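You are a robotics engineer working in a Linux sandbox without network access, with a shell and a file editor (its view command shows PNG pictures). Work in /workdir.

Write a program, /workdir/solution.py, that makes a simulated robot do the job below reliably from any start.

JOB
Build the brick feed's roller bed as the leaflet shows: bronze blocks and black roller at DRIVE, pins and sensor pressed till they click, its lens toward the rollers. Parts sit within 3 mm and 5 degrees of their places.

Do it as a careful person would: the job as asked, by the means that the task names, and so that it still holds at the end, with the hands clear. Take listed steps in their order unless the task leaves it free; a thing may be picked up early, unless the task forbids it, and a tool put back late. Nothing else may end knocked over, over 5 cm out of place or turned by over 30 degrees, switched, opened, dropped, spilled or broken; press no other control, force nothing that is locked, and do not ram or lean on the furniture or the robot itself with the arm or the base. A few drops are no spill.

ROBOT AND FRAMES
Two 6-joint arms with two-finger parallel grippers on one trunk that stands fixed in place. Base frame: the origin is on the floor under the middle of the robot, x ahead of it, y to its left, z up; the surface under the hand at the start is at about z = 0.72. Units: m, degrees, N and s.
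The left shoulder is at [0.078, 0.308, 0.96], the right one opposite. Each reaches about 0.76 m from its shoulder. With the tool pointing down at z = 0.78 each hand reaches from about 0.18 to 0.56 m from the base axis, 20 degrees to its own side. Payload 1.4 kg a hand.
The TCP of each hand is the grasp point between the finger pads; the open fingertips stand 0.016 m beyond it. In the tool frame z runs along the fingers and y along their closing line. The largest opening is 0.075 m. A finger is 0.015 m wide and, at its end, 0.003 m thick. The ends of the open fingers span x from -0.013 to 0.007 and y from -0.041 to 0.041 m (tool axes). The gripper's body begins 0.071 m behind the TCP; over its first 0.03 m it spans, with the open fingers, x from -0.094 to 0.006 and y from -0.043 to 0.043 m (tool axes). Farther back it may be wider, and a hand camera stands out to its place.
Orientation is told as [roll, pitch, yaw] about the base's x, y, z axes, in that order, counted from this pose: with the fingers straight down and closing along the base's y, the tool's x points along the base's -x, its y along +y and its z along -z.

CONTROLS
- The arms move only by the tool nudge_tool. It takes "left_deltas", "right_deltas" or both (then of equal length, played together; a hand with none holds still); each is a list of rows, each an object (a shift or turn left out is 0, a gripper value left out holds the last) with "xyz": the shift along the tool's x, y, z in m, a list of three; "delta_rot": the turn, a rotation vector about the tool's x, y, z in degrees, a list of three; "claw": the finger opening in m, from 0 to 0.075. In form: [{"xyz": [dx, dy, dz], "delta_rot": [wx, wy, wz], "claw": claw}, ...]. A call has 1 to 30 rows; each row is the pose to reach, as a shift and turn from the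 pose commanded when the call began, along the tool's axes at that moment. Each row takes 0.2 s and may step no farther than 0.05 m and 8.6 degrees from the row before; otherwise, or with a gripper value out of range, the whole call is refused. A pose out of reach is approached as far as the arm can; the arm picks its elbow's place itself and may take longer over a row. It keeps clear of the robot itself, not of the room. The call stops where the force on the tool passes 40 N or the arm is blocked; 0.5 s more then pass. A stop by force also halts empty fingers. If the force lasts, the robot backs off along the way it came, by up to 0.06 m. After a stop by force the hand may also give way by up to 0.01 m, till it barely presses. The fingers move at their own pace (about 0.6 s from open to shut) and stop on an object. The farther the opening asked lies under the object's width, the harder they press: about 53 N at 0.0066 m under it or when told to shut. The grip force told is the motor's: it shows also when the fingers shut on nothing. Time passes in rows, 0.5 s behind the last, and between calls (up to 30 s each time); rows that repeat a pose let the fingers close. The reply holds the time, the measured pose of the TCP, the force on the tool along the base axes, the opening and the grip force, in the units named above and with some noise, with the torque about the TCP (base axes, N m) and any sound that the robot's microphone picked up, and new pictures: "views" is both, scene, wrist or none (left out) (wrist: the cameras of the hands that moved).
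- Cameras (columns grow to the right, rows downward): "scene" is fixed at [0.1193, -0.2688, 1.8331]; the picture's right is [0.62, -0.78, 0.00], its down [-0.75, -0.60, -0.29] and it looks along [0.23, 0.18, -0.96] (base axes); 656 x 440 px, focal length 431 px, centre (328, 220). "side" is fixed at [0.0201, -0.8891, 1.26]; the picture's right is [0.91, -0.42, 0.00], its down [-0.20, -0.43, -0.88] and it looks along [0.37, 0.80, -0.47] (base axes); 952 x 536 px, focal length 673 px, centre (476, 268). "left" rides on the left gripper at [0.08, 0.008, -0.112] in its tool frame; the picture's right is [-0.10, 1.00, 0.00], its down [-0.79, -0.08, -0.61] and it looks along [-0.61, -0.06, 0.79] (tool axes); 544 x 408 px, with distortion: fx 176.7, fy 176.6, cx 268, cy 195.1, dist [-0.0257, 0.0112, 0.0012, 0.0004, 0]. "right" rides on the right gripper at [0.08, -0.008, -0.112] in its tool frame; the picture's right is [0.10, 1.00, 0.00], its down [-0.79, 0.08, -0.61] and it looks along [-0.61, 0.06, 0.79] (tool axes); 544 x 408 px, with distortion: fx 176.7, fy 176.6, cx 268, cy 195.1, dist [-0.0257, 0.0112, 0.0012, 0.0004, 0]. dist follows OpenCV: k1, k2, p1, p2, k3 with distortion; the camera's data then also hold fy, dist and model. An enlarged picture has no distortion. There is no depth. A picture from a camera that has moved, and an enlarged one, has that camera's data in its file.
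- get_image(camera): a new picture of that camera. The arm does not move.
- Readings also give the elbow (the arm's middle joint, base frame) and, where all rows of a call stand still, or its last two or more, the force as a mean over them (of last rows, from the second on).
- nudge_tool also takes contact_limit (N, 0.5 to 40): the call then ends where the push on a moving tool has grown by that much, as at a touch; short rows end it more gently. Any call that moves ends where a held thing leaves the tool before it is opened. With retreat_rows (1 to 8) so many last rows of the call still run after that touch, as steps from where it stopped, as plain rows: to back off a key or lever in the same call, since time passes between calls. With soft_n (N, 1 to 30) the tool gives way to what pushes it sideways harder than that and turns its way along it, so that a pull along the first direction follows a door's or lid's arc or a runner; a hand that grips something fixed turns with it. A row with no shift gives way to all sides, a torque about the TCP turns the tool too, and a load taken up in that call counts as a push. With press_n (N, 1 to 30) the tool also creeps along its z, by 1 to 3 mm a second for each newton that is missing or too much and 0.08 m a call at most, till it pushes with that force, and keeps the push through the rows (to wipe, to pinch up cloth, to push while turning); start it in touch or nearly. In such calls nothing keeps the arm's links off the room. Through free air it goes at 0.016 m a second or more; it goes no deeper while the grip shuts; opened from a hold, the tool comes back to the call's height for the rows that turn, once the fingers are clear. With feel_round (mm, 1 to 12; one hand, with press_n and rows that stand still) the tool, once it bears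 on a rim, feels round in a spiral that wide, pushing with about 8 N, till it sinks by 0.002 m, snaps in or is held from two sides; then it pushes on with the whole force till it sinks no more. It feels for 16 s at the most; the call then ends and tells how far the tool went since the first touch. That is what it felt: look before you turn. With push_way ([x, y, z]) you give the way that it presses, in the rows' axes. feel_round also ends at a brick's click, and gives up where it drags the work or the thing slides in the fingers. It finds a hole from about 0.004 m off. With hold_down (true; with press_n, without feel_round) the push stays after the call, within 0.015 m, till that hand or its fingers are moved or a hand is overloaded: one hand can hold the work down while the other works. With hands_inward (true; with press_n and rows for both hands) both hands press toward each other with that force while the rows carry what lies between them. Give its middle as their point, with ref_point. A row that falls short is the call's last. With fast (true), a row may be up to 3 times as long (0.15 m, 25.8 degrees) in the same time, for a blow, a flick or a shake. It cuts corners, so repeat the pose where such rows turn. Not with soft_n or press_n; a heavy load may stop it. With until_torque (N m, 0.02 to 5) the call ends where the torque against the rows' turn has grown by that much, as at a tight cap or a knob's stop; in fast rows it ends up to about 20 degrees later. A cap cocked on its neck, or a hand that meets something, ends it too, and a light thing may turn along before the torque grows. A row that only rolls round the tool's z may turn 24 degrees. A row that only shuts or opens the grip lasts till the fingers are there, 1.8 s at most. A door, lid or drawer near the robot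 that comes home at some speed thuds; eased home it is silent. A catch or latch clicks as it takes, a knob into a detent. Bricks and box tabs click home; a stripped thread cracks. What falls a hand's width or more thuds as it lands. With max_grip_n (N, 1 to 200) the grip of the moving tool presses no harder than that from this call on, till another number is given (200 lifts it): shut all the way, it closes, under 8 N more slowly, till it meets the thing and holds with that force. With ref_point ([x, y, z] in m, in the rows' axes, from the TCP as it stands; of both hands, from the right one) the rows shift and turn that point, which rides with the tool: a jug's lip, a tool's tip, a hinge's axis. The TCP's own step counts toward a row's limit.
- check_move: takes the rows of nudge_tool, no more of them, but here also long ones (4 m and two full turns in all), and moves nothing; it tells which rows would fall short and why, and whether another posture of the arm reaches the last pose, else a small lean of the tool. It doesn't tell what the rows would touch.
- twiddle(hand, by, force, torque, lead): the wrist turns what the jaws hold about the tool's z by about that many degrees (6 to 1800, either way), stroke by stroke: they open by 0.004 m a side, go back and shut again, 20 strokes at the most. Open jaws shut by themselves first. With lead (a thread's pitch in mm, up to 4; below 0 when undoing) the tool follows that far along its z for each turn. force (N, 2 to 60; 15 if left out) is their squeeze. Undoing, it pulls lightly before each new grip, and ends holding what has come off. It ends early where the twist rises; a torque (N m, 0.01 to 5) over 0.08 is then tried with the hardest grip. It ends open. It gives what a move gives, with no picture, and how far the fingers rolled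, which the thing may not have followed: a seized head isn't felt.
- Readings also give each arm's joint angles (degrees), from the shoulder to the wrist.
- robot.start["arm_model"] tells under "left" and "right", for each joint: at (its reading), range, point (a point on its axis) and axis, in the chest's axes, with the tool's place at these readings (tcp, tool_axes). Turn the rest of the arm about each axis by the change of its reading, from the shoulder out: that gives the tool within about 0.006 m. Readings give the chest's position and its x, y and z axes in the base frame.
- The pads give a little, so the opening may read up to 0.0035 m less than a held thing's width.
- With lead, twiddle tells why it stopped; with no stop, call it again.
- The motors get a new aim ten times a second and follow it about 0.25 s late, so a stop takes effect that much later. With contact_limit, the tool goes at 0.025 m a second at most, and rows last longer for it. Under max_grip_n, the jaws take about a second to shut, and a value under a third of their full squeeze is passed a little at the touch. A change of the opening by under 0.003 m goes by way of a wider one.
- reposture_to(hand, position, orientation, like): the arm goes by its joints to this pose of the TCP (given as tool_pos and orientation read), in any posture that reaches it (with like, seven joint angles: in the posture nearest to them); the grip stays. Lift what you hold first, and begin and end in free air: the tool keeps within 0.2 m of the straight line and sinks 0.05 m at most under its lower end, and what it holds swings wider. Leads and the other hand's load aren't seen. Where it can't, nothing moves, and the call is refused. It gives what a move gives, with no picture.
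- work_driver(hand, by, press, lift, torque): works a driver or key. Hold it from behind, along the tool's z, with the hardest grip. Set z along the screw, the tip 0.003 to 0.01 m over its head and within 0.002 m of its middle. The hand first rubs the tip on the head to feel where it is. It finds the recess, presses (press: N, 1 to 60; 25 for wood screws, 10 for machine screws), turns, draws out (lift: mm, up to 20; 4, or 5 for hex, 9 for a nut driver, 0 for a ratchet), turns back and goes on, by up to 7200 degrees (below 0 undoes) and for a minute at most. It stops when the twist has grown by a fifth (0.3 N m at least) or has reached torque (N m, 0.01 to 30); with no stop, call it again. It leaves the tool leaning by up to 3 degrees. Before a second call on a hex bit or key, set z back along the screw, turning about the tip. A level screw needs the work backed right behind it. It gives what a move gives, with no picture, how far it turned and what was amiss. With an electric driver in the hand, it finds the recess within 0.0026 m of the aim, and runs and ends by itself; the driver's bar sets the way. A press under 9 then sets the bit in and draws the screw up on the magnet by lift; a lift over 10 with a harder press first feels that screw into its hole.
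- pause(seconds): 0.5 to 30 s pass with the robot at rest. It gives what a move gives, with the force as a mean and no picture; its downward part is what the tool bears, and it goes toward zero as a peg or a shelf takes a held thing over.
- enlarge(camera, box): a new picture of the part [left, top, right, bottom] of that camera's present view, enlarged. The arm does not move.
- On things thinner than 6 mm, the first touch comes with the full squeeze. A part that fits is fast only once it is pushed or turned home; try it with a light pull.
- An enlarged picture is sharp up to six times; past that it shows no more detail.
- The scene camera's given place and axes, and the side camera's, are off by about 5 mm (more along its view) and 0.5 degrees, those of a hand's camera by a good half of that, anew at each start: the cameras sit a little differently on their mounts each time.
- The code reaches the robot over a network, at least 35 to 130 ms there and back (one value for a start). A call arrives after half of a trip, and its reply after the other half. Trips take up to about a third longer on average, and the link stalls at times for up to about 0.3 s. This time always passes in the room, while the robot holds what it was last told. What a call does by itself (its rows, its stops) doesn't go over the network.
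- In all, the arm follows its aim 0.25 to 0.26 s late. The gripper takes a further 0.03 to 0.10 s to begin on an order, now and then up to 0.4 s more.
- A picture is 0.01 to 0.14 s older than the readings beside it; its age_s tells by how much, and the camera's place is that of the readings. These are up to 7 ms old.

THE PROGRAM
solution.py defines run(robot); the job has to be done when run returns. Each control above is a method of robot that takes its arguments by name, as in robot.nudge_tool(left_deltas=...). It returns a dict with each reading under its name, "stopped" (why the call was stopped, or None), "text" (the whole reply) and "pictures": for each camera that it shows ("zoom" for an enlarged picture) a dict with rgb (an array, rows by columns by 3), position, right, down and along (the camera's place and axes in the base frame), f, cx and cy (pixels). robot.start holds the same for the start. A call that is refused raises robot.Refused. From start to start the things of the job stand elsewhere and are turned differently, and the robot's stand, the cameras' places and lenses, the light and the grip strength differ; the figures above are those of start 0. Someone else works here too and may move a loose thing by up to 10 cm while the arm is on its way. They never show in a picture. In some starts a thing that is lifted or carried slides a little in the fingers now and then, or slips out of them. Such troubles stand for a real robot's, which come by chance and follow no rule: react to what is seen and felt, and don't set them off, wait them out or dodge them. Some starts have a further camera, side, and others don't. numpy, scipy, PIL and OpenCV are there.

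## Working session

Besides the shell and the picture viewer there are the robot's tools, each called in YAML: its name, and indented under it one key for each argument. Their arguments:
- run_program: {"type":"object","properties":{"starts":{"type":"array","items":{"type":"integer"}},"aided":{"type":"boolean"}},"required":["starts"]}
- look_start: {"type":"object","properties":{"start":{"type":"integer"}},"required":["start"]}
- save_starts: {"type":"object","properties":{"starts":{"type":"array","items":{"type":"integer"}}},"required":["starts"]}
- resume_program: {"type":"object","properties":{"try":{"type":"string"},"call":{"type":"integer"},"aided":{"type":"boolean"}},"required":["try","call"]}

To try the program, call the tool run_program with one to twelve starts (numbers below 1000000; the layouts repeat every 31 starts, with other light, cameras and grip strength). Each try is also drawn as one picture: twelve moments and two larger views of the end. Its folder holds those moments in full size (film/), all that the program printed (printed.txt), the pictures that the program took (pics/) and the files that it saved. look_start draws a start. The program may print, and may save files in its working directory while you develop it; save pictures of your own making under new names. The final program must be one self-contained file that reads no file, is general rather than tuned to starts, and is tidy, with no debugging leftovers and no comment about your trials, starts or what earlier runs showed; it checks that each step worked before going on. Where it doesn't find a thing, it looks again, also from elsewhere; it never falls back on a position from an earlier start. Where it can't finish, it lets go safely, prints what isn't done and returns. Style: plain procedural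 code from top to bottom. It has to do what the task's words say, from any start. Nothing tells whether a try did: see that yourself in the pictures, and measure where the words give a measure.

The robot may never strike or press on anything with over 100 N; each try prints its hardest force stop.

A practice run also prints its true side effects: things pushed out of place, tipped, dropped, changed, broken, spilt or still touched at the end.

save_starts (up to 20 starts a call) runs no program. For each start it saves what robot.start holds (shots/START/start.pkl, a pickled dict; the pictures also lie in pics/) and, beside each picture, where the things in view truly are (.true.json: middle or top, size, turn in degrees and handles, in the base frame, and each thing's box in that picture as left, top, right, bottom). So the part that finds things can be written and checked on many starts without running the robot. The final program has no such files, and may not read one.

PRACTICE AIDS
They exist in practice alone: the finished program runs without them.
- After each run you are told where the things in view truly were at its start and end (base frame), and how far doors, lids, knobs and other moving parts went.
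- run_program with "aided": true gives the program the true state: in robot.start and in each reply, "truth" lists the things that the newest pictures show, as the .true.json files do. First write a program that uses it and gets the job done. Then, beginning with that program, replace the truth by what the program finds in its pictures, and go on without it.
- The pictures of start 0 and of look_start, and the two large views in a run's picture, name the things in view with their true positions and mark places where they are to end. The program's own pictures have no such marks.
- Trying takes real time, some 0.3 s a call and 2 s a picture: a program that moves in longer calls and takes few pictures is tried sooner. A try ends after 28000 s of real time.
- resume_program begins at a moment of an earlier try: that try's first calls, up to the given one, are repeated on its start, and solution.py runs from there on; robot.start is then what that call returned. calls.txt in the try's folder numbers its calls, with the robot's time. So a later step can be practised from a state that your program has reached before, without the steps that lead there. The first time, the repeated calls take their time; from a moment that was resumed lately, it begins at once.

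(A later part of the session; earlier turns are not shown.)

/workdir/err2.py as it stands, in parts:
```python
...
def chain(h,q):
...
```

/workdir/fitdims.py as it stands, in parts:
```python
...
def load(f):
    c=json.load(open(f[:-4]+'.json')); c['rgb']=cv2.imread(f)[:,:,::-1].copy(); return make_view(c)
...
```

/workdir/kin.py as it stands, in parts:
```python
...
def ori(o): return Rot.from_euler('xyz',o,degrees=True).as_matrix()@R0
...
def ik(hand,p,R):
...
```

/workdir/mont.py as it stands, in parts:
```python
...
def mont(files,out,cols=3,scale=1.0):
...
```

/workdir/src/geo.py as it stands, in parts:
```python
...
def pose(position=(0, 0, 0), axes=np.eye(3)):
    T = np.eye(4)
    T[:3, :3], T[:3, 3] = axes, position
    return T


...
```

View /workdir/start0/pics/000_scene.png

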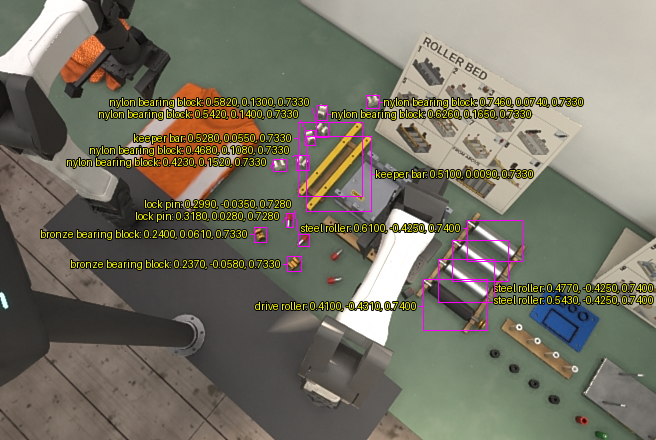

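View /workdir/start0/pics/000_side.png

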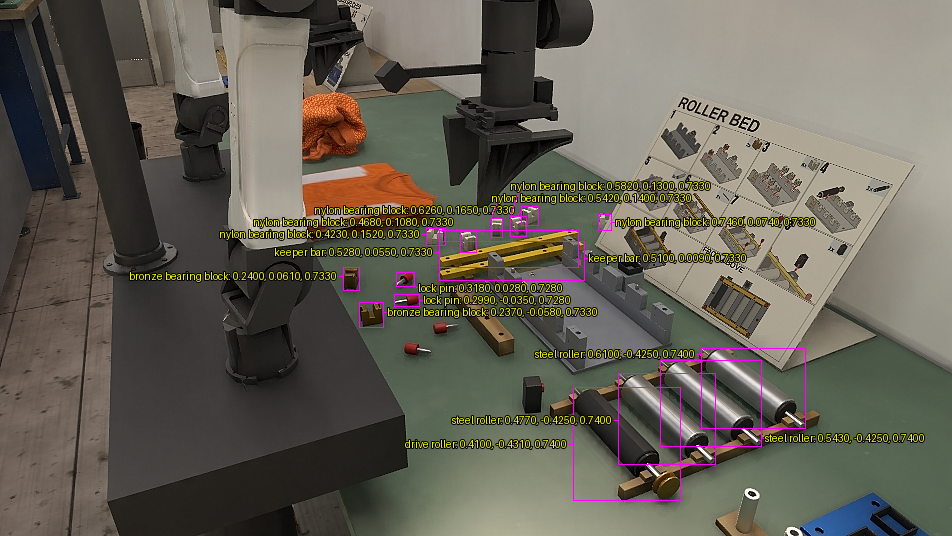

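```bash
cd /workdir && cat fitdims.py && cat dims2.py && cat fing.py && cat mont.py && cat solution.py && ls runs runs/005_start3 && ls runs/005_start3/pics | head -30
```

```text
exec(open('src/geo.py').read()); exec(open('src/see.py').read())
import json,pickle
def load(f):
    c=json.load(open(f[:-4]+'.json')); c['rgb']=cv2.imread(f)[:,:,::-1].copy(); return make_view(c)
def draw(view,things,others=(),scale=1.5,col=(0,0,255),im=None):
    if im is None: im=cv2.resize(view['rgb'][:,:,::-1].copy(),None,fx=scale,fy=scale,interpolation=cv2.INTER_CUBIC)
    for k,(s,T) in enumerate(things):
        l=outline(view,s,T,list(others)+[t for j,t in enumerate(things) if j!=k],3000)
        for u in l['uv']:
            x,y=np.round((u+.5)*scale-.5).astype(int); im[y,x]=col
    return im
def pfit(views,build,P,free,T0s,sig=(6,4,3,2,1.5,1,1),step=2.0,planar=False):
    """fit dims (shared) and one pose per group; views: list of (view,group)"""
    P=dict(P); Ts=dict(T0s); groups=sorted(Ts)
    for s in sig:
        sh=make_shape(*build(P),step=step)
        pcs,lines=build(P); V=np.vstack(list(pcs)+list(lines))*MM
        dV=[(np.vstack(sum(map(list,build({**P,k:P[k]+0.01})),[]))*MM-V)/0.01 for k in free]
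        # motion of sample: from the nearest collinear vertices
        D=np.zeros((len(sh['points']),3,len(free)))
        for i,(p,t) in enumerate(zip(sh['points'],sh['tangent'])):
            r=V-p; al=r@t; on=np.linalg.norm(r-al[:,None]*t,axis=1)<1e-7
            a=np.flatnonzero(on&(al>0)); b=np.flatnonzero(on&(al<0))
            a=a[np.argmin(al[a])]; b=b[np.argmax(al[b])]; w=-al[b]/(al[a]-al[b])
            for j in range(len(free)): D[i,:,j]=w*dV[j][a]+(1-w)*dV[j][b]
        n=6*len(groups)+len(free); rows=[]
        for v,g in views:
            l=outline(v,sh,Ts[g],[],2500); off,st=edge_offsets(v,l,int(3*s)+1)
            J=np.zeros((len(off),n)); k=6*groups.index(g)
            m=np.einsum('ni,nij->nj',l['normal'],l['motion']); J[:,k:k+6]=m
            J[:,6*len(groups):]=np.einsum('ni,nij->nj',m[:,:3],D[l['index']])
            rows.append((J,off,st))
        J,off,st=[np.vstack(x) for x in zip(*rows)]
        x=np.zeros(n); pr=np.r_[np.tile([1/.01**2]*3+[1/.03**2]*3,len(groups)),np.full(len(free),1/1.**2)]
        for it in range(10):
            w=st*np.exp(-0.5*((off-(J@x)[:,None])/s)**2); W=w.sum(1); y=(w*off).sum(1)/(W+1e-9); W=W/(W+0.15)/s**2
            x=np.linalg.solve(J.T@(J*W[:,None])+np.diag(pr),J.T@(W*y))
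        for k,g in enumerate(groups): Ts[g]=Ts[g]@twist_pose(x[6*k:6*k+6])
        for j,k in enumerate(free): P[k]+=x[6*len(groups)+j]
        print(s,'inl',np.round((W*s*s>0.4).mean(),2),{k:round(float(P[k]),2) for k in free})
    return P,Ts,make_shape(*build(P),step=step/2)
def frame(P):
    g=type('G',(),P)
    pcs=[box((-g.px,g.px),(-g.py,g.py),(0,g.pz))]; lines=[]
    for s in (-1,1):
        x=(s*g.wx-g.t/2,s*g.wx+g.t/2)
        pcs.append(box(x,(-g.L,g.L),(g.pz,g.sb)))
        for y0,y1,c0,c1 in [(-g.L,-g.s2-g.sw/2,0,1),(-g.s2+g.sw/2,-g.s1-g.sw/2,1,1),(-g.s1+g.sw/2,g.s1-g.sw/2,1,1),(g.s1+g.sw/2,g.s2-g.sw/2,1,1),(g.s2+g.sw/2,g.L,1,0)]:
            pcs.append(np.vstack([box(x,(y0,y1),(g.sb,g.H-g.cz)),box(x,(y0+c0*g.cy,y1-c1*g.cy),(g.H,))]))
        for e in (-1,1):
            lines.append(ring(s*g.wx,e*g.hy,g.H,g.hr))
            pcs.append(rod([(g.H,g.dr),(g.d1,g.dr),(g.d2,g.dr2)],at=(s*g.wx,e*g.dy,0),sides=12))
    pcs.append(box((g.q0,g.q1),(-g.qy,g.qy),(0,g.qz)))
    pcs.append(box((g.k0,g.k1),(-g.ky,g.ky),(g.qz,g.kz)))
    return pcs,lines
if __name__=='__main__':
    P=dict(px=82,py=135,pz=4,wx=70,t=11.5,L=134,sb=28,s1=30,s2=90,sw=24.5,H=54,cy=1.5,cz=2,hy=122,hr=3.3,dr=3,d1=59,d2=62,dr2=1.5,dy=60,q0=78,q1=116,qy=16,qz=48,k0=87,k1=114,ky=14,kz=59)
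    views=[(load(f'runs/003_start3/pics/{k:03d}_zoom.png'),0) for k in (5,6,7)]+[(load(f'runs/004_start3/pics/{k:03d}_zoom.png'),1) for k in (1,2,3)]
    T=pose((0.5187,-0.0622,0.7215))
    P1,Ts,sh=pfit(views,frame,P,[],{0:T,1:T},sig=(6,4,3))
    P,Ts,sh=pfit(views,frame,P,[k for k in P if k not in('hy',)],Ts,sig=(4,3,3,2,2,1.5,1.5,1,1,1))
    print(Ts)
    pickle.dump((P,Ts),open('frameP.pkl','wb'))
    from mont import mont
    mont([draw(v,[(sh,Ts[g])],scale=1.5 if g==0 else 1.05) for v,g in (views[0],views[1],views[3],views[5])],'pics/a.png',2)
exec(open('err1.py').read().split("if __name__=='__main__':\n  out")[0])
np.set_printoptions(suppress=True,linewidth=200,precision=1)
FR=sh
def fixed(files,ref,F):
    vs=[load(f) for f in files]; T,C,s=locate(load(ref),FR,F,spread_of(5,0.6)); T,C,s=refine_pose(vs,FR,T,F,spread_of(5,0.6),[],(4,2.5,1.5,1,.7))
    print('fix',s,pose_twist(inverse(F)@T)*1000)
    for v in vs: v['T']=inverse(T)@v['T']
    return vs
F3=pose((0.52,-0.06,0.72))
sc=fixed([f'runs/003_start3/pics/{k:03d}_zoom.png' for k in range(1,11)],'runs/003_start3/pics/000_scene.png',F3)
sd=fixed([f'runs/004_start3/pics/{k:03d}_zoom.png' for k in range(1,7)],'runs/004_start3/pics/000_side.png',F3)
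def ray(v,u,w):
    d=v['T'][:3,:3]@np.r_[(np.array([u,w])-v['c'])/v['f'],1]; return v['T'][:3,3]/MM,unit(d)
def tr(*obs):
    A=np.zeros((3,3));b=np.zeros(3)
    for x in obs: o,d=ray(*x); M=np.eye(3)-np.outer(d,d);A+=M;b+=M@o
    return np.linalg.solve(A,b)
def block(P):
    g=type('G',(),P); pcs=[box((-g.n,g.n),(-g.w,g.w),(0,g.nb))]
    for s in (-1,1):
        for e,y in ((g.c,(-g.g,g.g)),(g.l,(g.g,g.w)),(g.l,(-g.w,-g.g))):
            pcs.append(np.vstack([box((s*g.n,s*e),y,(0,g.h-g.cz)),box((s*(g.n+g.cx),s*e),y,(g.h,))]))
    return pcs,[]
def pin(P):
    g=type('G',(),P)
    return [rod([(0,g.R),(g.h1,g.R),(g.h,g.R2)]),rod([(0,g.r),(-g.l1,g.r),(-g.l,g.r2)],sides=12)],[]
def sensor(P):
    g=type('G',(),P)
    return [box((-g.a,g.a),(-g.b,g.b),(0,g.h)),rod([(g.a,g.r),(g.a+g.t,g.r)],0,(0,0,g.lz))],[]
if __name__=='__main__':
    L=pickle.load(open('runs/004_start3/log.pkl','rb'))
    B=lambda x,y,a:pose((x-0.52,y+0.06,0))@turn(EZ,a)
    views=[(sd[3],0),(sc[9],0),(sd[3],1),(sc[9],1),(sd[4],2),(sc[7],2),(sd[4],3),(sc[7],3)]
    T0={0:B(.556,.24,-79),1:B(.629,.21,53),2:B(.434,.207,-84),3:B(.433,.256,109)}
    views=[(v,i) for i,(v,g) in enumerate(views)]; T0={i:T0[i//2] for i in range(8)}
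    Pb=dict(n=4.3,w=9,nb=12,c=12,g=6,l=15,h=26,cz=5,cx=2.5)
    T0={i:locate(v,make_shape(*block(Pb),step=1),T0[i],spread_of(1.5,1))[0] for v,i in views}
    Pb,Ts,s=pfit(views,block,Pb,[k for k in Pb if k not in 'l'],T0,sig=(3,2,1.5,1,1),step=0.7)
    print([ (Ts[i][:3,3]/MM) for i in Ts])
    ims=[draw(sd[3],[(s,Ts[0]),(s,Ts[2])],scale=2)[300:800,:1200]]
    Pp=dict(R=8,R2=6.5,h=18,h1=14,r=3,r2=1.5,l=19,l1=15)
    T=B(.28,-.043,87)@shift(0,0,8)@turn(EX,90)
    T=locate(sd[5],make_shape(*pin(Pp),step=1),T,spread_of(2,2))[0]
    Pp,Ts,s=pfit([(sd[5],0)],pin,Pp,[k for k in Pp if k!='R'],{0:T},sig=(4,3,2,1.5,1,1),step=0.7); print(Ts[0][:3,3]/MM)
    a=on_level(sd[5],[(227,219),(279,205),(198,192)],0)/MM; print('sensor base',a,np.linalg.norm(a[0]-a[1]),np.linalg.norm(a[0]-a[2]))
    Ps=dict(a=9,b=9,h=45,r=5,t=3,lz=35); d=a[0]-a[1]
    T=pose((a[1]+a[2])/2*MM)@turn(EZ,np.degrees(np.arctan2(d[1],d[0])))
    Ps,T2,s2=pfit([(sd[5],0)],sensor,Ps,list(Ps),{0:T},sig=(8,6,4,3,2,1.5,1,1),step=0.7);print(T2[0][:3,3]/MM)
    ims.append(draw(sd[5],[(s,Ts[0]),(s2,T2[0])],scale=2)[100:700,:1200])
    cv2.imwrite('pics/a.png',np.vstack(ims))
    print('holder top',tr((sc[5],308,378),(sd[0],557,11)),tr((sc[7],373,376),(sd[0],720,272)),tr((sc[7],362,410),(sd[0],801,252)),'hole',tr((sc[5],263,387),(sd[0],542,40)),tr((sc[7],391,400),(sd[0],734,234)),'pin top',tr((sc[5],171,335),(sd[0],600,48)))
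    print('leaflet bottom',on_level(sc[2],[(98,178)],0)/MM,on_level(sc[3],[(390,388)],0)/MM)
    print('rack',on_level(sc[8],[(250,6),(265,10),(123,366),(137,371),(446,80),(458,84)],0.016)/MM, 'tri',tr((sc[8],258,8),(sd[2],192,118)))
    print('shaft',on_level(sc[8],[(229,44),(461,131),(137,303),(262,60),(430,118)],0.02)/MM, 'pulley',on_level(sc[8],[(380,404),(404,412),(398,386),(386,428)],0.02)/MM)
    print('rest',on_level(sc[7],[(343,69),(443,107),(438,121),(378,104),(397,110),(265,292),(259,307)],0.008)/MM)
    print('socket in',[on_level(sd[2],[p],z)/MM for p,z in [((353,244),.056),((435,222),.056)]], on_level(sc[4],[(391,129),(435,146),(376,160),(421,176)],0.0475)/MM)
exec(open('err1.py').read().split("if __name__=='__main__':\n  out")[0])
np.set_printoptions(suppress=True,linewidth=200,precision=1)
run='005_start17'
L=pickle.load(open(f'runs/{run}/log.pkl','rb')); F=pose(L[1][1])
Z=[r['pictures']['zoom'] for k,r in L if k=='zoom']
G=[r for k,r in L if k=='go' and r['pictures'] and abs(r['cmd'][1][2]-0.88)<1e-6]
side=make_view(L[0][1]['pictures']['side']); T,C,s=locate(side,sh,F,spread_of(5,0.6)); print('side',s); fix=F@inverse(T)
Hs=[]
for r in G:
    h='right'; v=make_view(r['pictures'][h]); H=pose(r[h+'_tool_pos'],kin.ori(r[h+'_orientation']))
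    T,C,s=locate(v,sh,F,spread_in(spread_of(5,2.5),H,F),[(fingers(r[h+'_width']*1000),H)],3); Hs.append(F@inverse(T)@H@shift(-2,1.5,-2.5)); print(s,r[h+'_width'],carry(inverse(H),v['T'][:3,3])/MM)
def ray(z,u,v,k):
    vw=make_view(Z[z]); T=inverse(Hs[k])@fix@vw['T']; d=T[:3,:3]@np.r_[(np.array([u,v])-vw['c'])/vw['f'],1]; return T[:3,3]/MM,unit(d)
def pl(z,u,v,k,ax,val):
    o,d=ray(z,u,v,k); return o+d*(val-o[ax])/d[ax]
print('far finger inner, yaw25'); 
for u,v in [(328,512),(379,503),(535,240),(588,188),(310,125),(312,165)]: print(pl(6,u,v,0,1,37.5))
print('far finger camera face'); 
for u,v in [(251,115),(251,150),(318,400),(322,505),(310,125)]: print(pl(6,u,v,0,0,6))
print('far finger inner, yaw-65')
for u,v in [(581,490),(626,500),(593,170),(720,400),(800,315),(860,265),(840,200),(840,220)]: print(pl(9,u,v,1,1,37.5))
print('near finger outer yaw25 z5')
for u,v in [(762,285),(762,303),(735,279),(720,325),(680,345),(640,385),(590,445),(545,505),(528,505)]: print(pl(5,u,v,0,1,-50),pl(5,u,v,0,1,-40))
def tr(obs):
    A=np.zeros((3,3));b=np.zeros(3)
    for o,d in obs: M=np.eye(3)-np.outer(d,d);A+=M;b+=M@o
    return np.linalg.solve(A,b)
print('cam centre',tr([ray(5,292,144,0),ray(8,307,104,1)]),'size',(pl(5,240,146,0,1,0),pl(5,345,150,0,1,0),pl(5,278,100,0,1,0),pl(5,305,189,0,1,0)))
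print('motor',[pl(5,u,v,0,1,0) for u,v in [(492,75),(638,75),(492,205),(638,205),(788,20),(740,70),(520,122),(680,153),(710,245),(418,232)]])
from mont import mont
ims=[]
import sys,cv2,numpy as np
def mont(files,out,cols=3,scale=1.0):
    ims=[cv2.imread(f) if isinstance(f,str) else f for f in files]
    h=max(i.shape[0] for i in ims); w=max(i.shape[1] for i in ims)
    o=[]
    for f,i in zip(files,ims):
        c=np.zeros((h,w,3),np.uint8); c[:i.shape[0],:i.shape[1]]=i
        if isinstance(f,str): cv2.putText(c,f.split('/')[-1][:-4],(4,14),0,0.5,(0,255,255),1)
        o.append(c)
    while len(o)%cols: o.append(o[0]*0)
    m=np.vstack([np.hstack(o[k:k+cols]) for k in range(0,len(o),cols)])
    if scale!=1: m=cv2.resize(m,None,fx=scale,fy=scale,interpolation=cv2.INTER_AREA if scale<1 else cv2.INTER_CUBIC)
    cv2.imwrite(out,m)
if __name__=='__main__':
    mont(sys.argv[4:],sys.argv[1],int(sys.argv[2]),float(sys.argv[3]))
import numpy as np, cv2, pickle
from scipy.spatial.transform import Rotation as Rot
R0=np.diag([-1.,1,-1])
def ori(o): return Rot.from_euler('xyz',o,degrees=True).as_matrix()@R0
def eul(R): return Rot.from_matrix(R@R0).as_euler('xyz',degrees=True)
def lean_R(yaw,lean,side=0):
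    return Rot.from_euler('z',yaw,degrees=True).as_matrix()@Rot.from_euler('y',-lean,degrees=True).as_matrix()@Rot.from_euler('x',side,degrees=True).as_matrix()@R0
CMD={}; LOG=[]
def init(robot):
    for h in ('left','right'):
        CMD[h]=(np.array(robot.start[h+'_tool_pos']),ori(robot.start[h+'_orientation']))
    LOG.append(('start',robot.start))
def go(robot,h,p,R=None,claw=None,hold=0,step=0.04,**kw):
    p0,Ra=CMD[h]; R=Ra if R is None else R; p=np.array(p,float)
    d=Ra.T@(p-p0); w=Rot.from_matrix(Ra.T@R).as_rotvec(degrees=True)
    n=int(max(1,np.ceil(np.linalg.norm(d)/step),np.ceil(np.linalg.norm(w)/8)))
    rows=[{'xyz':(d*min(k,n)/n).tolist(),'delta_rot':(w*min(k,n)/n).tolist()} for k in range(1,n+1+hold)]
    if claw is not None:
        for r in rows: r['claw']=claw
    r=robot.nudge_tool(**{h+'_deltas':rows},**kw)
    CMD[h]=(p,R)
    e=Rot.from_matrix(ori(r[h+'_orientation'])@R.T).as_rotvec(degrees=True)
    print(h,'t',r['time'],'cmd',np.round(p,4),'err mm',np.round(1000*(np.array(r[h+'_tool_pos'])-p),1),'deg',np.round(e,1),'F',r[h+'_force'],'w',r[h+'_width'],r['stopped'],r[h+'_joint angles'])
    LOG.append(('go',dict(r,cmd=(h,p,R))))
    return r
def proj(c,p):
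    d=np.array(p)-c['position']; z=d@c['along']
    return c['cx']+c['f']*(d@c['right'])/z, c['cy']+c['f']*(d@c['down'])/z
def zoom(robot,name,c,p,k=6):
    u,v=proj(c,p); H,W=c['rgb'].shape[:2]; w,h=W/k/2,H/k/2
    u=np.clip(u,w,W-w); v=np.clip(v,h,H-h)
    r=robot.enlarge(camera=name,box=[int(u-w),int(v-h),int(u+w),int(v+h)])
    LOG.append(('zoom',dict(r,cam=name)))
    return r
def save(): pickle.dump(LOG,open('log.pkl','wb'))
import time
def ik(hand,p,R):
    s=1 if hand=='left' else -1
    w=np.array(p)-0.1663*R[:,2]-0.044*R[:,0]-np.array([0.06,0.3*s,0.96])
    az=np.arctan2(w[1],w[0]); er=np.array([np.cos(az),np.sin(az),0]); et=np.array([-np.sin(az),np.cos(az),0]); ez=np.array([0,0,1.])
    z=R[:,2]; side=np.arcsin(np.clip(z@et,-1,1)); pitch=np.arctan2(z@er,z[2])%(2*np.pi)
    r=w@er-0.02-0.074*np.sin(pitch); h=w[2]-0.074*np.cos(pitch)
    d=np.hypot(r,h); a,b=0.264,np.hypot(0.245,0.06)
    c=(d*d-a*a-b*b)/(2*a*b)
    bend=np.arccos(np.clip(c,-1,1))
    q2=np.arctan2(r,h)-np.arctan2(b*np.sin(bend),a+b*np.cos(bend)); q4=bend+np.arctan2(0.06,0.245)
    x0=np.cos(pitch)*er-np.sin(pitch)*ez
    y0=np.cross(z,x0)
    roll=np.arctan2(R[:,0]@y0,R[:,0]@x0)
    q=np.degrees([-s*az,q2,0,q4,pitch-q2-q4,np.pi/2+s*side,-s*roll])
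    return q,a+b-d
def run(robot):
    init(robot); t0=time.time()
    d=[t for t in robot.start['truth'] if 'drive' in t['name']][0]['centre']
    F=np.array([d[0]+0.11,d[1]+0.271,0.72]); LOG.append(('F',F))
    P=robot.start['pictures']; rng=np.random.default_rng(1)
    for h,s in (('left',1),('right',-1)): go(robot,h,(0.28,0.42*s,0.97),lean_R(0,0))
    for p in [(0,0.07,0.03),(0,-0.07,0.03),(0,-0.265,0.02),(-0.15,0,0),(0,0.2,0)]: zoom(robot,'scene',P['scene'],F+p,5 if abs(p[1])<0.1 else 4)
    for h,s in (('right',-1),('left',1)):
        n=0
        while n<22:
            p=F+[rng.uniform(-0.12,0.05),rng.uniform(-0.12,0.12),rng.uniform(0.11,0.14)]
            R=lean_R(rng.uniform(-80,80) if n%2 else rng.uniform(-20,20),rng.uniform(0,42),rng.uniform(-10,10))
            q,m=ik(h,p,R)
            if m<0.01 or abs(q[6])>110 or abs(q[4])>85: continue
            go(robot,h,p,R,views='wrist',hold=2); n+=1
            if n%11==0:
                for dd in ([0,0,-2],[0,0,-2],[0,0,-2],[0,0,-2],[0,0,-2],[0,0,2],[0,0,2],[0,0,2],[0,0,2],[0,0,2],[0,0,2],[0,1,0],[0,1,0],[0,1,0],[0,1,0],[0,-1,0],[0,-1,0],[0,-1,0],[0,-1,0],[0,-1,0]):
                    p=p+np.array(dd)*0.001; go(robot,h,p,R)
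                go(robot,h,p,R,views='wrist',hold=2)
        print('real',time.time()-t0)
        if h=='right':
            p=np.array([0.38,-0.15,0.88])
            for yaw,cl in ((25,0.075),(-65,0.075),(-65,0.0),(25,0.0),(25,0.03)):
                r=go(robot,h,p,lean_R(yaw,0),claw=cl,hold=4,views='wrist')
                zoom(robot,'side',P['side'],p+[0,0,0.06],3); zoom(robot,'side',P['side'],p+[0,0,0.03],6)
                zoom(robot,h,r['pictures'][h],p,4)
        go(robot,h,(0.28,0.42*s,0.97),lean_R(0,0))
    save()
runs:
002_start3
003_start3
004_start3
005_start17
005_start3

runs/005_start3:
calls.txt
err.pkl
film
film.png
log.pkl
pics
printed.txt
solution.py
000_left.json
000_left.png
000_right.json
000_right.png
000_scene.json
000_scene.png
000_side.json
000_side.png
003_zoom.json
003_zoom.png
004_zoom.json
004_zoom.png
005_zoom.json
005_zoom.png
006_zoom.json
006_zoom.png
007_zoom.json
007_zoom.png
008_right.json
008_right.png
010_right.json
010_right.png
011_right.json
011_right.png
012_right.json
012_right.png
014_right.json
014_right.png
015_right.json
015_right.png
```

```bash
cd /workdir && ls runs/003_start3/pics runs/004_start3/pics | tr '\n' ' '; python3 mont.py pics/a.png 2 1 runs/003_start3/pics/001_zoom.png runs/003_start3/pics/002_zoom.png runs/004_start3/pics/001_zoom.png runs/004_start3/pics/006_zoom.png; python3 - <<'E'
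import pickle
L=pickle.load(open('/workdir/runs/005_start3/log.pkl','rb'))
print([ (k) for k in L[0][1].keys()])
print(L[2][1]['text'])
print(L[0][1]['truth'][:2])
E
```

```text
runs/003_start3/pics: 000_left.json 000_left.png 000_right.json 000_right.png 000_scene.json 000_scene.png 000_side.json 000_side.png 001_zoom.json 001_zoom.png 002_zoom.json 002_zoom.png 003_zoom.json 003_zoom.png 004_zoom.json 004_zoom.png 005_zoom.json 005_zoom.png 006_zoom.json 006_zoom.png 007_zoom.json 007_zoom.png 008_zoom.json 008_zoom.png 009_zoom.json 009_zoom.png 010_zoom.json 010_zoom.png  runs/004_start3/pics: 000_left.json 000_left.png 000_right.json 000_right.png 000_scene.json 000_scene.png 000_side.json 000_side.png 001_zoom.json 001_zoom.png 002_zoom.json 002_zoom.png 003_zoom.json 003_zoom.png 004_zoom.json 004_zoom.png 005_zoom.json 005_zoom.png 006_zoom.json 006_zoom.png 007_right.json 007_right.png 008_zoom.json 008_zoom.png 009_zoom.json 009_zoom.png 010_right.json 010_right.png 012_zoom.json 012_zoom.png 013_zoom.json 013_zoom.png 014_right.json 014_right.png 015_zoom.json 015_zoom.png 016_zoom.json 016_zoom.png 017_right.json 017_right.png 019_zoom.json 019_zoom.png 020_zoom.json 020_zoom.png 022_left.json 022_left.png 024_zoom.json 024_zoom.png 025_zoom.json 025_zoom.png ['stopped', 'text', 'time', 'left_tool_pos', 'left_orientation', 'left_force', 'left_ft_torque', 'left_width', 'left_grip_force', 'left_joint angles', 'left_elbow', 'right_tool_pos', 'right_orientation', 'right_force', 'right_ft_torque', 'right_width', 'right_grip_force', 'right_joint angles', 'right_elbow', 'chest position', 'chest axes', 'truth', 'pictures', 'arm_model']
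time: 1.5
left_tool_pos: [0.2784, 0.4201, 0.9668]
left_orientation: [-0.2, 0.6, -0.1]
left_force: [-0.2, -0.1, -0.5]
left_ft_torque: [-0.03, -0.01, 0.0]
left_width: 0.0748
left_grip_force: 0.0
left_joint angles: [-24.5, 4.2, 0.0, 103.2, 73.1, 90.0, -24.7]
left_elbow: [0.0994, 0.3155, 1.2221]
right_tool_pos: [0.2727, -0.4479, 0.9921]
right_orientation: [-0.6, 0.0, -0.1]
right_force: [0.5, -0.1, -0.4]
right_ft_torque: [0.03, 0.0, 0.01]
right_width: 0.075
right_grip_force: 0.0
right_joint angles: [-29.6, 5.0, 0.0, 96.6, 78.1, 90.6, -29.5]
right_elbow: [0.0953, -0.317, 1.224]
left joints allow a turn about the tool's z of: [90.0, -150.0]
chest position: [0.0001, -0.0001, 0.96]
chest axes: [[1.0, 0.0, 0.0], [0.0, 1.0, 0.0], [0.0, 0.0, 1.0]]
[{'name': 'bronze bearing block', 'centre': [0.249, 0.157, 0.733], 'size': [0.03, 0.018, 0.026], 'yaw': -130.0, 'tilt': 0, 'foot_top_z': [0.72, 0.746]}, {'name': 'bronze bearing block', 'centre': [0.309, 0.127, 0.733], 'size': [0.03, 0.018, 0.026], 'yaw': 2.0, 'tilt': 0, 'foot_top_z': [0.72, 0.746]}]
```

View /workdir/pics/a.png

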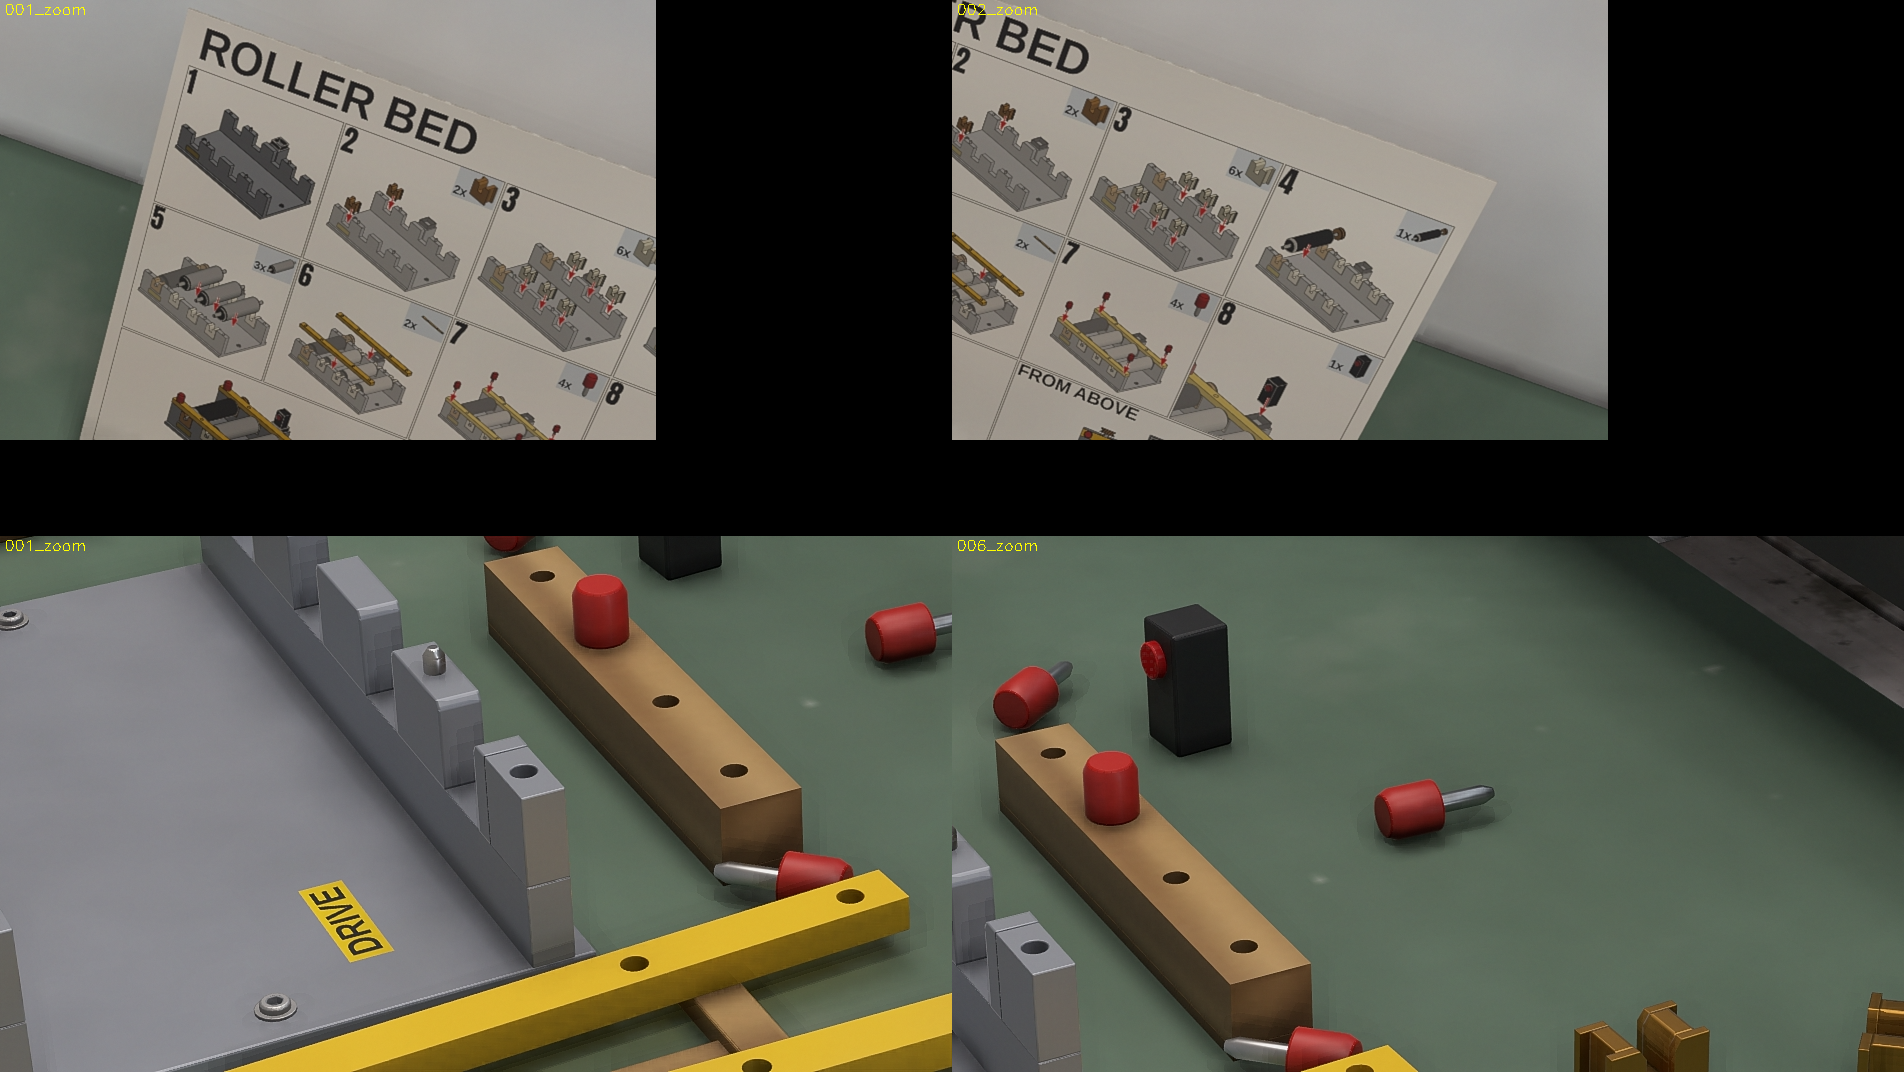

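```bash
cd /workdir && cat > j1.py <<'E'
exec(open('err2.py').read().split("if __name__=='__main__':\n  for run")[0])
for run in ['005_start3','005_start17']:
  L=pickle.load(open(f'runs/{run}/log.pkl','rb'))
  for hand in ('right','left'):
    rows=[];prev=None
    for k,r in L:
        if k!='go' or r['cmd'][0]!=hand: continue
        H=pose(r[hand+'_tool_pos'],kin.ori(r[hand+'_orientation']))
        q=kin.ik(hand,H[:3,3],H[:3,:3])[0][[0,1,3,4,5,6]]; qc=kin.ik(hand,*r['cmd'][1:])[0][[0,1,3,4,5,6]]
        _,J,tau=chain(hand,q); t=J.T@np.r_[r[hand+'_force'],r[hand+'_ft_torque']]
        rows.append(np.r_[q,qc,t,tau,np.array(r[hand+'_joint angles'])[[0,1,3,4,5,6]]])
    a=np.array(rows); q,qc,t,g,qr=[a[:,6*k:6*k+6] for k in range(5)]
    print(run,hand,'ik-vs-read',np.abs(q-qr).max(0))
    for j in range(6):
        A=np.c_[qc[:,j]-q[:,j],np.ones(len(a)),g[:,j]]; x=np.linalg.lstsq(A,t[:,j],rcond=None)[0]
        mv=np.diff(q[:,j]); e=(qc-q)[1:,j]
        print(j,'K Nm/deg',np.round(x,3).tolist(),'res',round((t[:,j]-A@x).std(),3),'| lag up %.2f±%.2f down %.2f±%.2f'%(e[mv>2].mean(),e[mv>2].std(),e[mv<-2].mean(),e[mv<-2].std()))
    if run=='005_start3' and hand=='right':
        for i in range(10,33): print(np.round(qc[i]-qc[10],2),np.round(q[i]-q[10],2),np.round(qc[i]-q[i],2))
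E
python3 j1.py
```

```text
005_start3 right ik-vs-read [0.08 0.15 0.28 0.24 0.09 0.11]
0 K Nm/deg [-0.311, -0.019, 0.0] res 0.238 | lag up 0.12±0.10 down -0.12±0.09
1 K Nm/deg [0.097, -0.06, 0.014] res 0.265 | lag up 0.62±0.23 down -0.84±0.21
2 K Nm/deg [-0.765, -1.837, 0.412] res 0.375 | lag up 0.48±0.37 down -0.34±0.40
3 K Nm/deg [0.6, 0.118, -0.008] res 0.338 | lag up 0.25±0.23 down -0.39±0.27
4 K Nm/deg [0.14, 0.055, 0.342] res 0.088 | lag up 0.17±0.18 down -0.27±0.15
5 K Nm/deg [-0.1, -0.021, 0.305] res 0.041 | lag up 0.24±0.11 down -0.29±0.14
[0. 0. 0. 0. 0. 0.] [0. 0. 0. 0. 0. 0.] [-0.14  0.26  0.21 -0.09  0.17  0.4 ]
[ 21.95 -24.55  45.5  -47.27   4.27 -69.34] [ 21.61 -23.35  44.98 -46.8    4.63 -68.57] [ 0.2  -0.94  0.73 -0.56 -0.19 -0.37]
[ 21.95 -24.36  45.71 -47.66   4.27 -69.34] [ 21.65 -23.39  45.39 -47.25   4.7  -68.55] [ 0.16 -0.72  0.52 -0.49 -0.25 -0.39]
[ 21.95 -24.17  45.9  -48.04   4.27 -69.34] [ 21.65 -23.35  45.36 -47.38   4.69 -68.49] [ 0.17 -0.57  0.75 -0.76 -0.25 -0.45]
[ 21.95 -23.98  46.1  -48.43   4.27 -69.34] [ 21.63 -23.37  45.58 -47.86   4.61 -68.58] [ 0.18 -0.36  0.73 -0.65 -0.16 -0.36]
[ 21.95 -23.79  46.29 -48.81   4.27 -69.34] [ 21.59 -23.35  45.99 -48.3    4.59 -68.61] [ 0.22 -0.18  0.51 -0.61 -0.15 -0.33]
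[ 21.95 -23.59  46.48 -49.19   4.27 -69.34] [ 21.63 -23.33  45.98 -48.63   4.66 -68.66] [ 0.18 -0.01  0.7  -0.66 -0.22 -0.29]
[ 21.95 -23.79  46.29 -48.81   4.27 -69.34] [ 21.63 -23.33  45.98 -48.63   4.66 -68.66] [ 0.18 -0.21  0.51 -0.27 -0.22 -0.29]
[ 21.95 -23.98  46.1  -48.43   4.27 -69.34] [ 21.62 -23.36  45.98 -48.6    4.66 -68.67] [ 0.19 -0.37  0.32  0.08 -0.21 -0.28]
[ 21.95 -24.17  45.9  -48.04   4.27 -69.34] [ 21.58 -23.38  45.93 -48.21   4.59 -68.62] [ 0.23 -0.54  0.18  0.08 -0.14 -0.32]
[ 21.95 -24.36  45.71 -47.66   4.27 -69.34] [ 21.62 -23.38  45.89 -47.85   4.56 -68.69] [ 0.2  -0.73  0.02  0.1  -0.11 -0.25]
[ 21.95 -24.55  45.5  -47.27   4.27 -69.34] [ 21.63 -23.42  45.95 -47.67   4.69 -68.63] [ 0.18 -0.87 -0.24  0.31 -0.24 -0.31]
[ 21.95 -24.73  45.3  -46.88   4.27 -69.34] [ 21.68 -23.43  45.84 -47.23   4.61 -68.61] [ 0.13 -1.04 -0.33  0.26 -0.17 -0.34]
[ 22.05 -24.6   45.08 -46.77   4.32 -69.24] [ 21.69 -23.41  45.52 -47.03   4.67 -68.61] [ 0.22 -0.93 -0.24  0.17 -0.18 -0.23]
[ 22.16 -24.46  44.86 -46.66   4.36 -69.14] [ 21.83 -23.41  45.34 -46.89   4.59 -68.59] [ 0.19 -0.8  -0.27  0.14 -0.07 -0.16]
[ 22.26 -24.33  44.64 -46.55   4.4  -69.05] [ 21.97 -23.39  45.04 -46.6    4.61 -68.55] [ 0.15 -0.68 -0.19 -0.04 -0.04 -0.09]
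[ 22.36 -24.19  44.42 -46.44   4.44 -68.95] [ 22.04 -23.48  45.11 -46.68   4.65 -68.6 ] [ 0.18 -0.46 -0.48  0.15 -0.04  0.05]
[ 22.26 -24.33  44.64 -46.55   4.4  -69.05] [ 22.   -23.56  45.21 -46.84   4.59 -68.67] [ 0.12 -0.51 -0.36  0.2  -0.02  0.02]
[ 22.16 -24.46  44.86 -46.66   4.36 -69.14] [ 21.97 -23.5   45.04 -46.73   4.61 -68.61] [ 0.05 -0.71  0.02 -0.02 -0.09 -0.13]
[ 22.05 -24.6   45.08 -46.77   4.32 -69.24] [ 21.84 -23.48  45.   -46.7    4.6  -68.64] [ 0.08 -0.86  0.29 -0.16 -0.12 -0.21]
[ 21.95 -24.73  45.3  -46.88   4.27 -69.34] [ 21.85 -23.5   45.02 -46.71   4.61 -68.63] [-0.04 -0.98  0.48 -0.26 -0.16 -0.31]
[ 21.84 -24.86  45.52 -46.99   4.23 -69.44] [ 21.82 -23.68  45.12 -46.63   4.6  -68.65] [-0.12 -0.93  0.6  -0.45 -0.19 -0.39]
[ 21.84 -24.86  45.52 -46.99   4.23 -69.44] [ 21.82 -23.65  45.11 -46.61   4.68 -68.65] [-0.11 -0.96  0.61 -0.48 -0.28 -0.4 ]
005_start3 left ik-vs-read [0.07 0.17 0.41 0.26 0.08 0.09]
0 K Nm/deg [-0.489, 0.022, 0.0] res 0.256 | lag up 0.10±0.10 down -0.18±0.08
1 K Nm/deg [-0.042, 0.332, -0.02] res 0.358 | lag up 0.74±0.31 down -0.39±0.67
2 K Nm/deg [-0.448, 0.301, -0.065] res 0.42 | lag up -0.19±0.56 down -0.43±0.77
3 K Nm/deg [0.26, 0.163, -0.263] res 0.38 | lag up 0.41±0.34 down -0.14±0.36
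4 K Nm/deg [-0.053, -0.015, 0.109] res 0.083 | lag up 0.26±0.21 down -0.34±0.19
5 K Nm/deg [-0.111, 0.001, 3.582] res 0.055 | lag up 0.23±0.15 down -0.18±0.09
005_start17 right ik-vs-read [0.06 0.13 0.22 0.14 0.12 0.09]
0 K Nm/deg [-0.539, -0.037, 0.0] res 0.257 | lag up 0.06±0.14 down -0.19±0.12
1 K Nm/deg [-0.085, -0.25, 0.031] res 0.33 | lag up 0.47±0.48 down -0.68±0.37
2 K Nm/deg [-0.125, -1.653, 0.363] res 0.423 | lag up 0.11±0.48 down 0.02±0.99
3 K Nm/deg [0.05, 0.076, 0.075] res 0.323 | lag up 0.11±0.54 down -0.11±0.28
4 K Nm/deg [-0.055, 0.006, 0.033] res 0.093 | lag up 0.28±0.05 down -0.24±0.12
5 K Nm/deg [-0.101, -0.01, -1.291] res 0.048 | lag up 0.25±0.16 down -0.33±0.15
005_start17 left ik-vs-read [0.08 0.1  0.24 0.17 0.09 0.1 ]
0 K Nm/deg [-0.305, -0.0, 0.0] res 0.254 | lag up 0.14±0.15 down -0.17±0.06
1 K Nm/deg [-0.004, -0.467, 0.053] res 0.353 | lag up 0.67±0.55 down -0.40±0.67
2 K Nm/deg [-0.304, -2.829, 0.569] res 0.458 | lag up -0.30±0.76 down -0.39±0.95
3 K Nm/deg [0.269, -0.276, 0.581] res 0.363 | lag up 0.02±0.33 down 0.26±0.55
4 K Nm/deg [0.049, 0.014, 0.027] res 0.087 | lag up 0.31±0.23 down -0.35±0.14
5 K Nm/deg [-0.105, 0.0, -0.236] res 0.051 | lag up 0.29±0.21 down -0.36±0.12
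```

```bash
cd /workdir && python3 - <<'E'
import pickle,cv2,numpy as np
from mont import mont
L=pickle.load(open('runs/005_start17/log.pkl','rb'))
Z=[r['pictures']['zoom'] for k,r in L if k=='zoom']
G=[r for k,r in L if k=='go' and r['pictures'] and abs(r['cmd'][1][2]-0.88)<1e-6]
g=lambda p:(255*(p['rgb'][:,:,::-1]/255.)**0.6).astype(np.uint8)
print({k:v for k,v in Z[7].items() if k!='rgb'})
mont([g(G[0]['pictures']['right']),g(Z[7]),g(Z[13]),g(Z[19]),g(Z[6])[:,150:694][100:508],g(Z[9])[:,400:944][120:528]],'pics/a.png',3,1.1)
E
```

```text
{'position': array([ 0.3117, -0.1902,  0.9878]), 'right': array([-5.047e-01,  8.634e-01,  5.000e-04]), 'down': array([0.6857, 0.4005, 0.6079]), 'along': array([ 0.5246,  0.3072, -0.794 ]), 'f': 702.5, 'cx': 272.1, 'cy': 221.6, 'age_s': 0.035}
```

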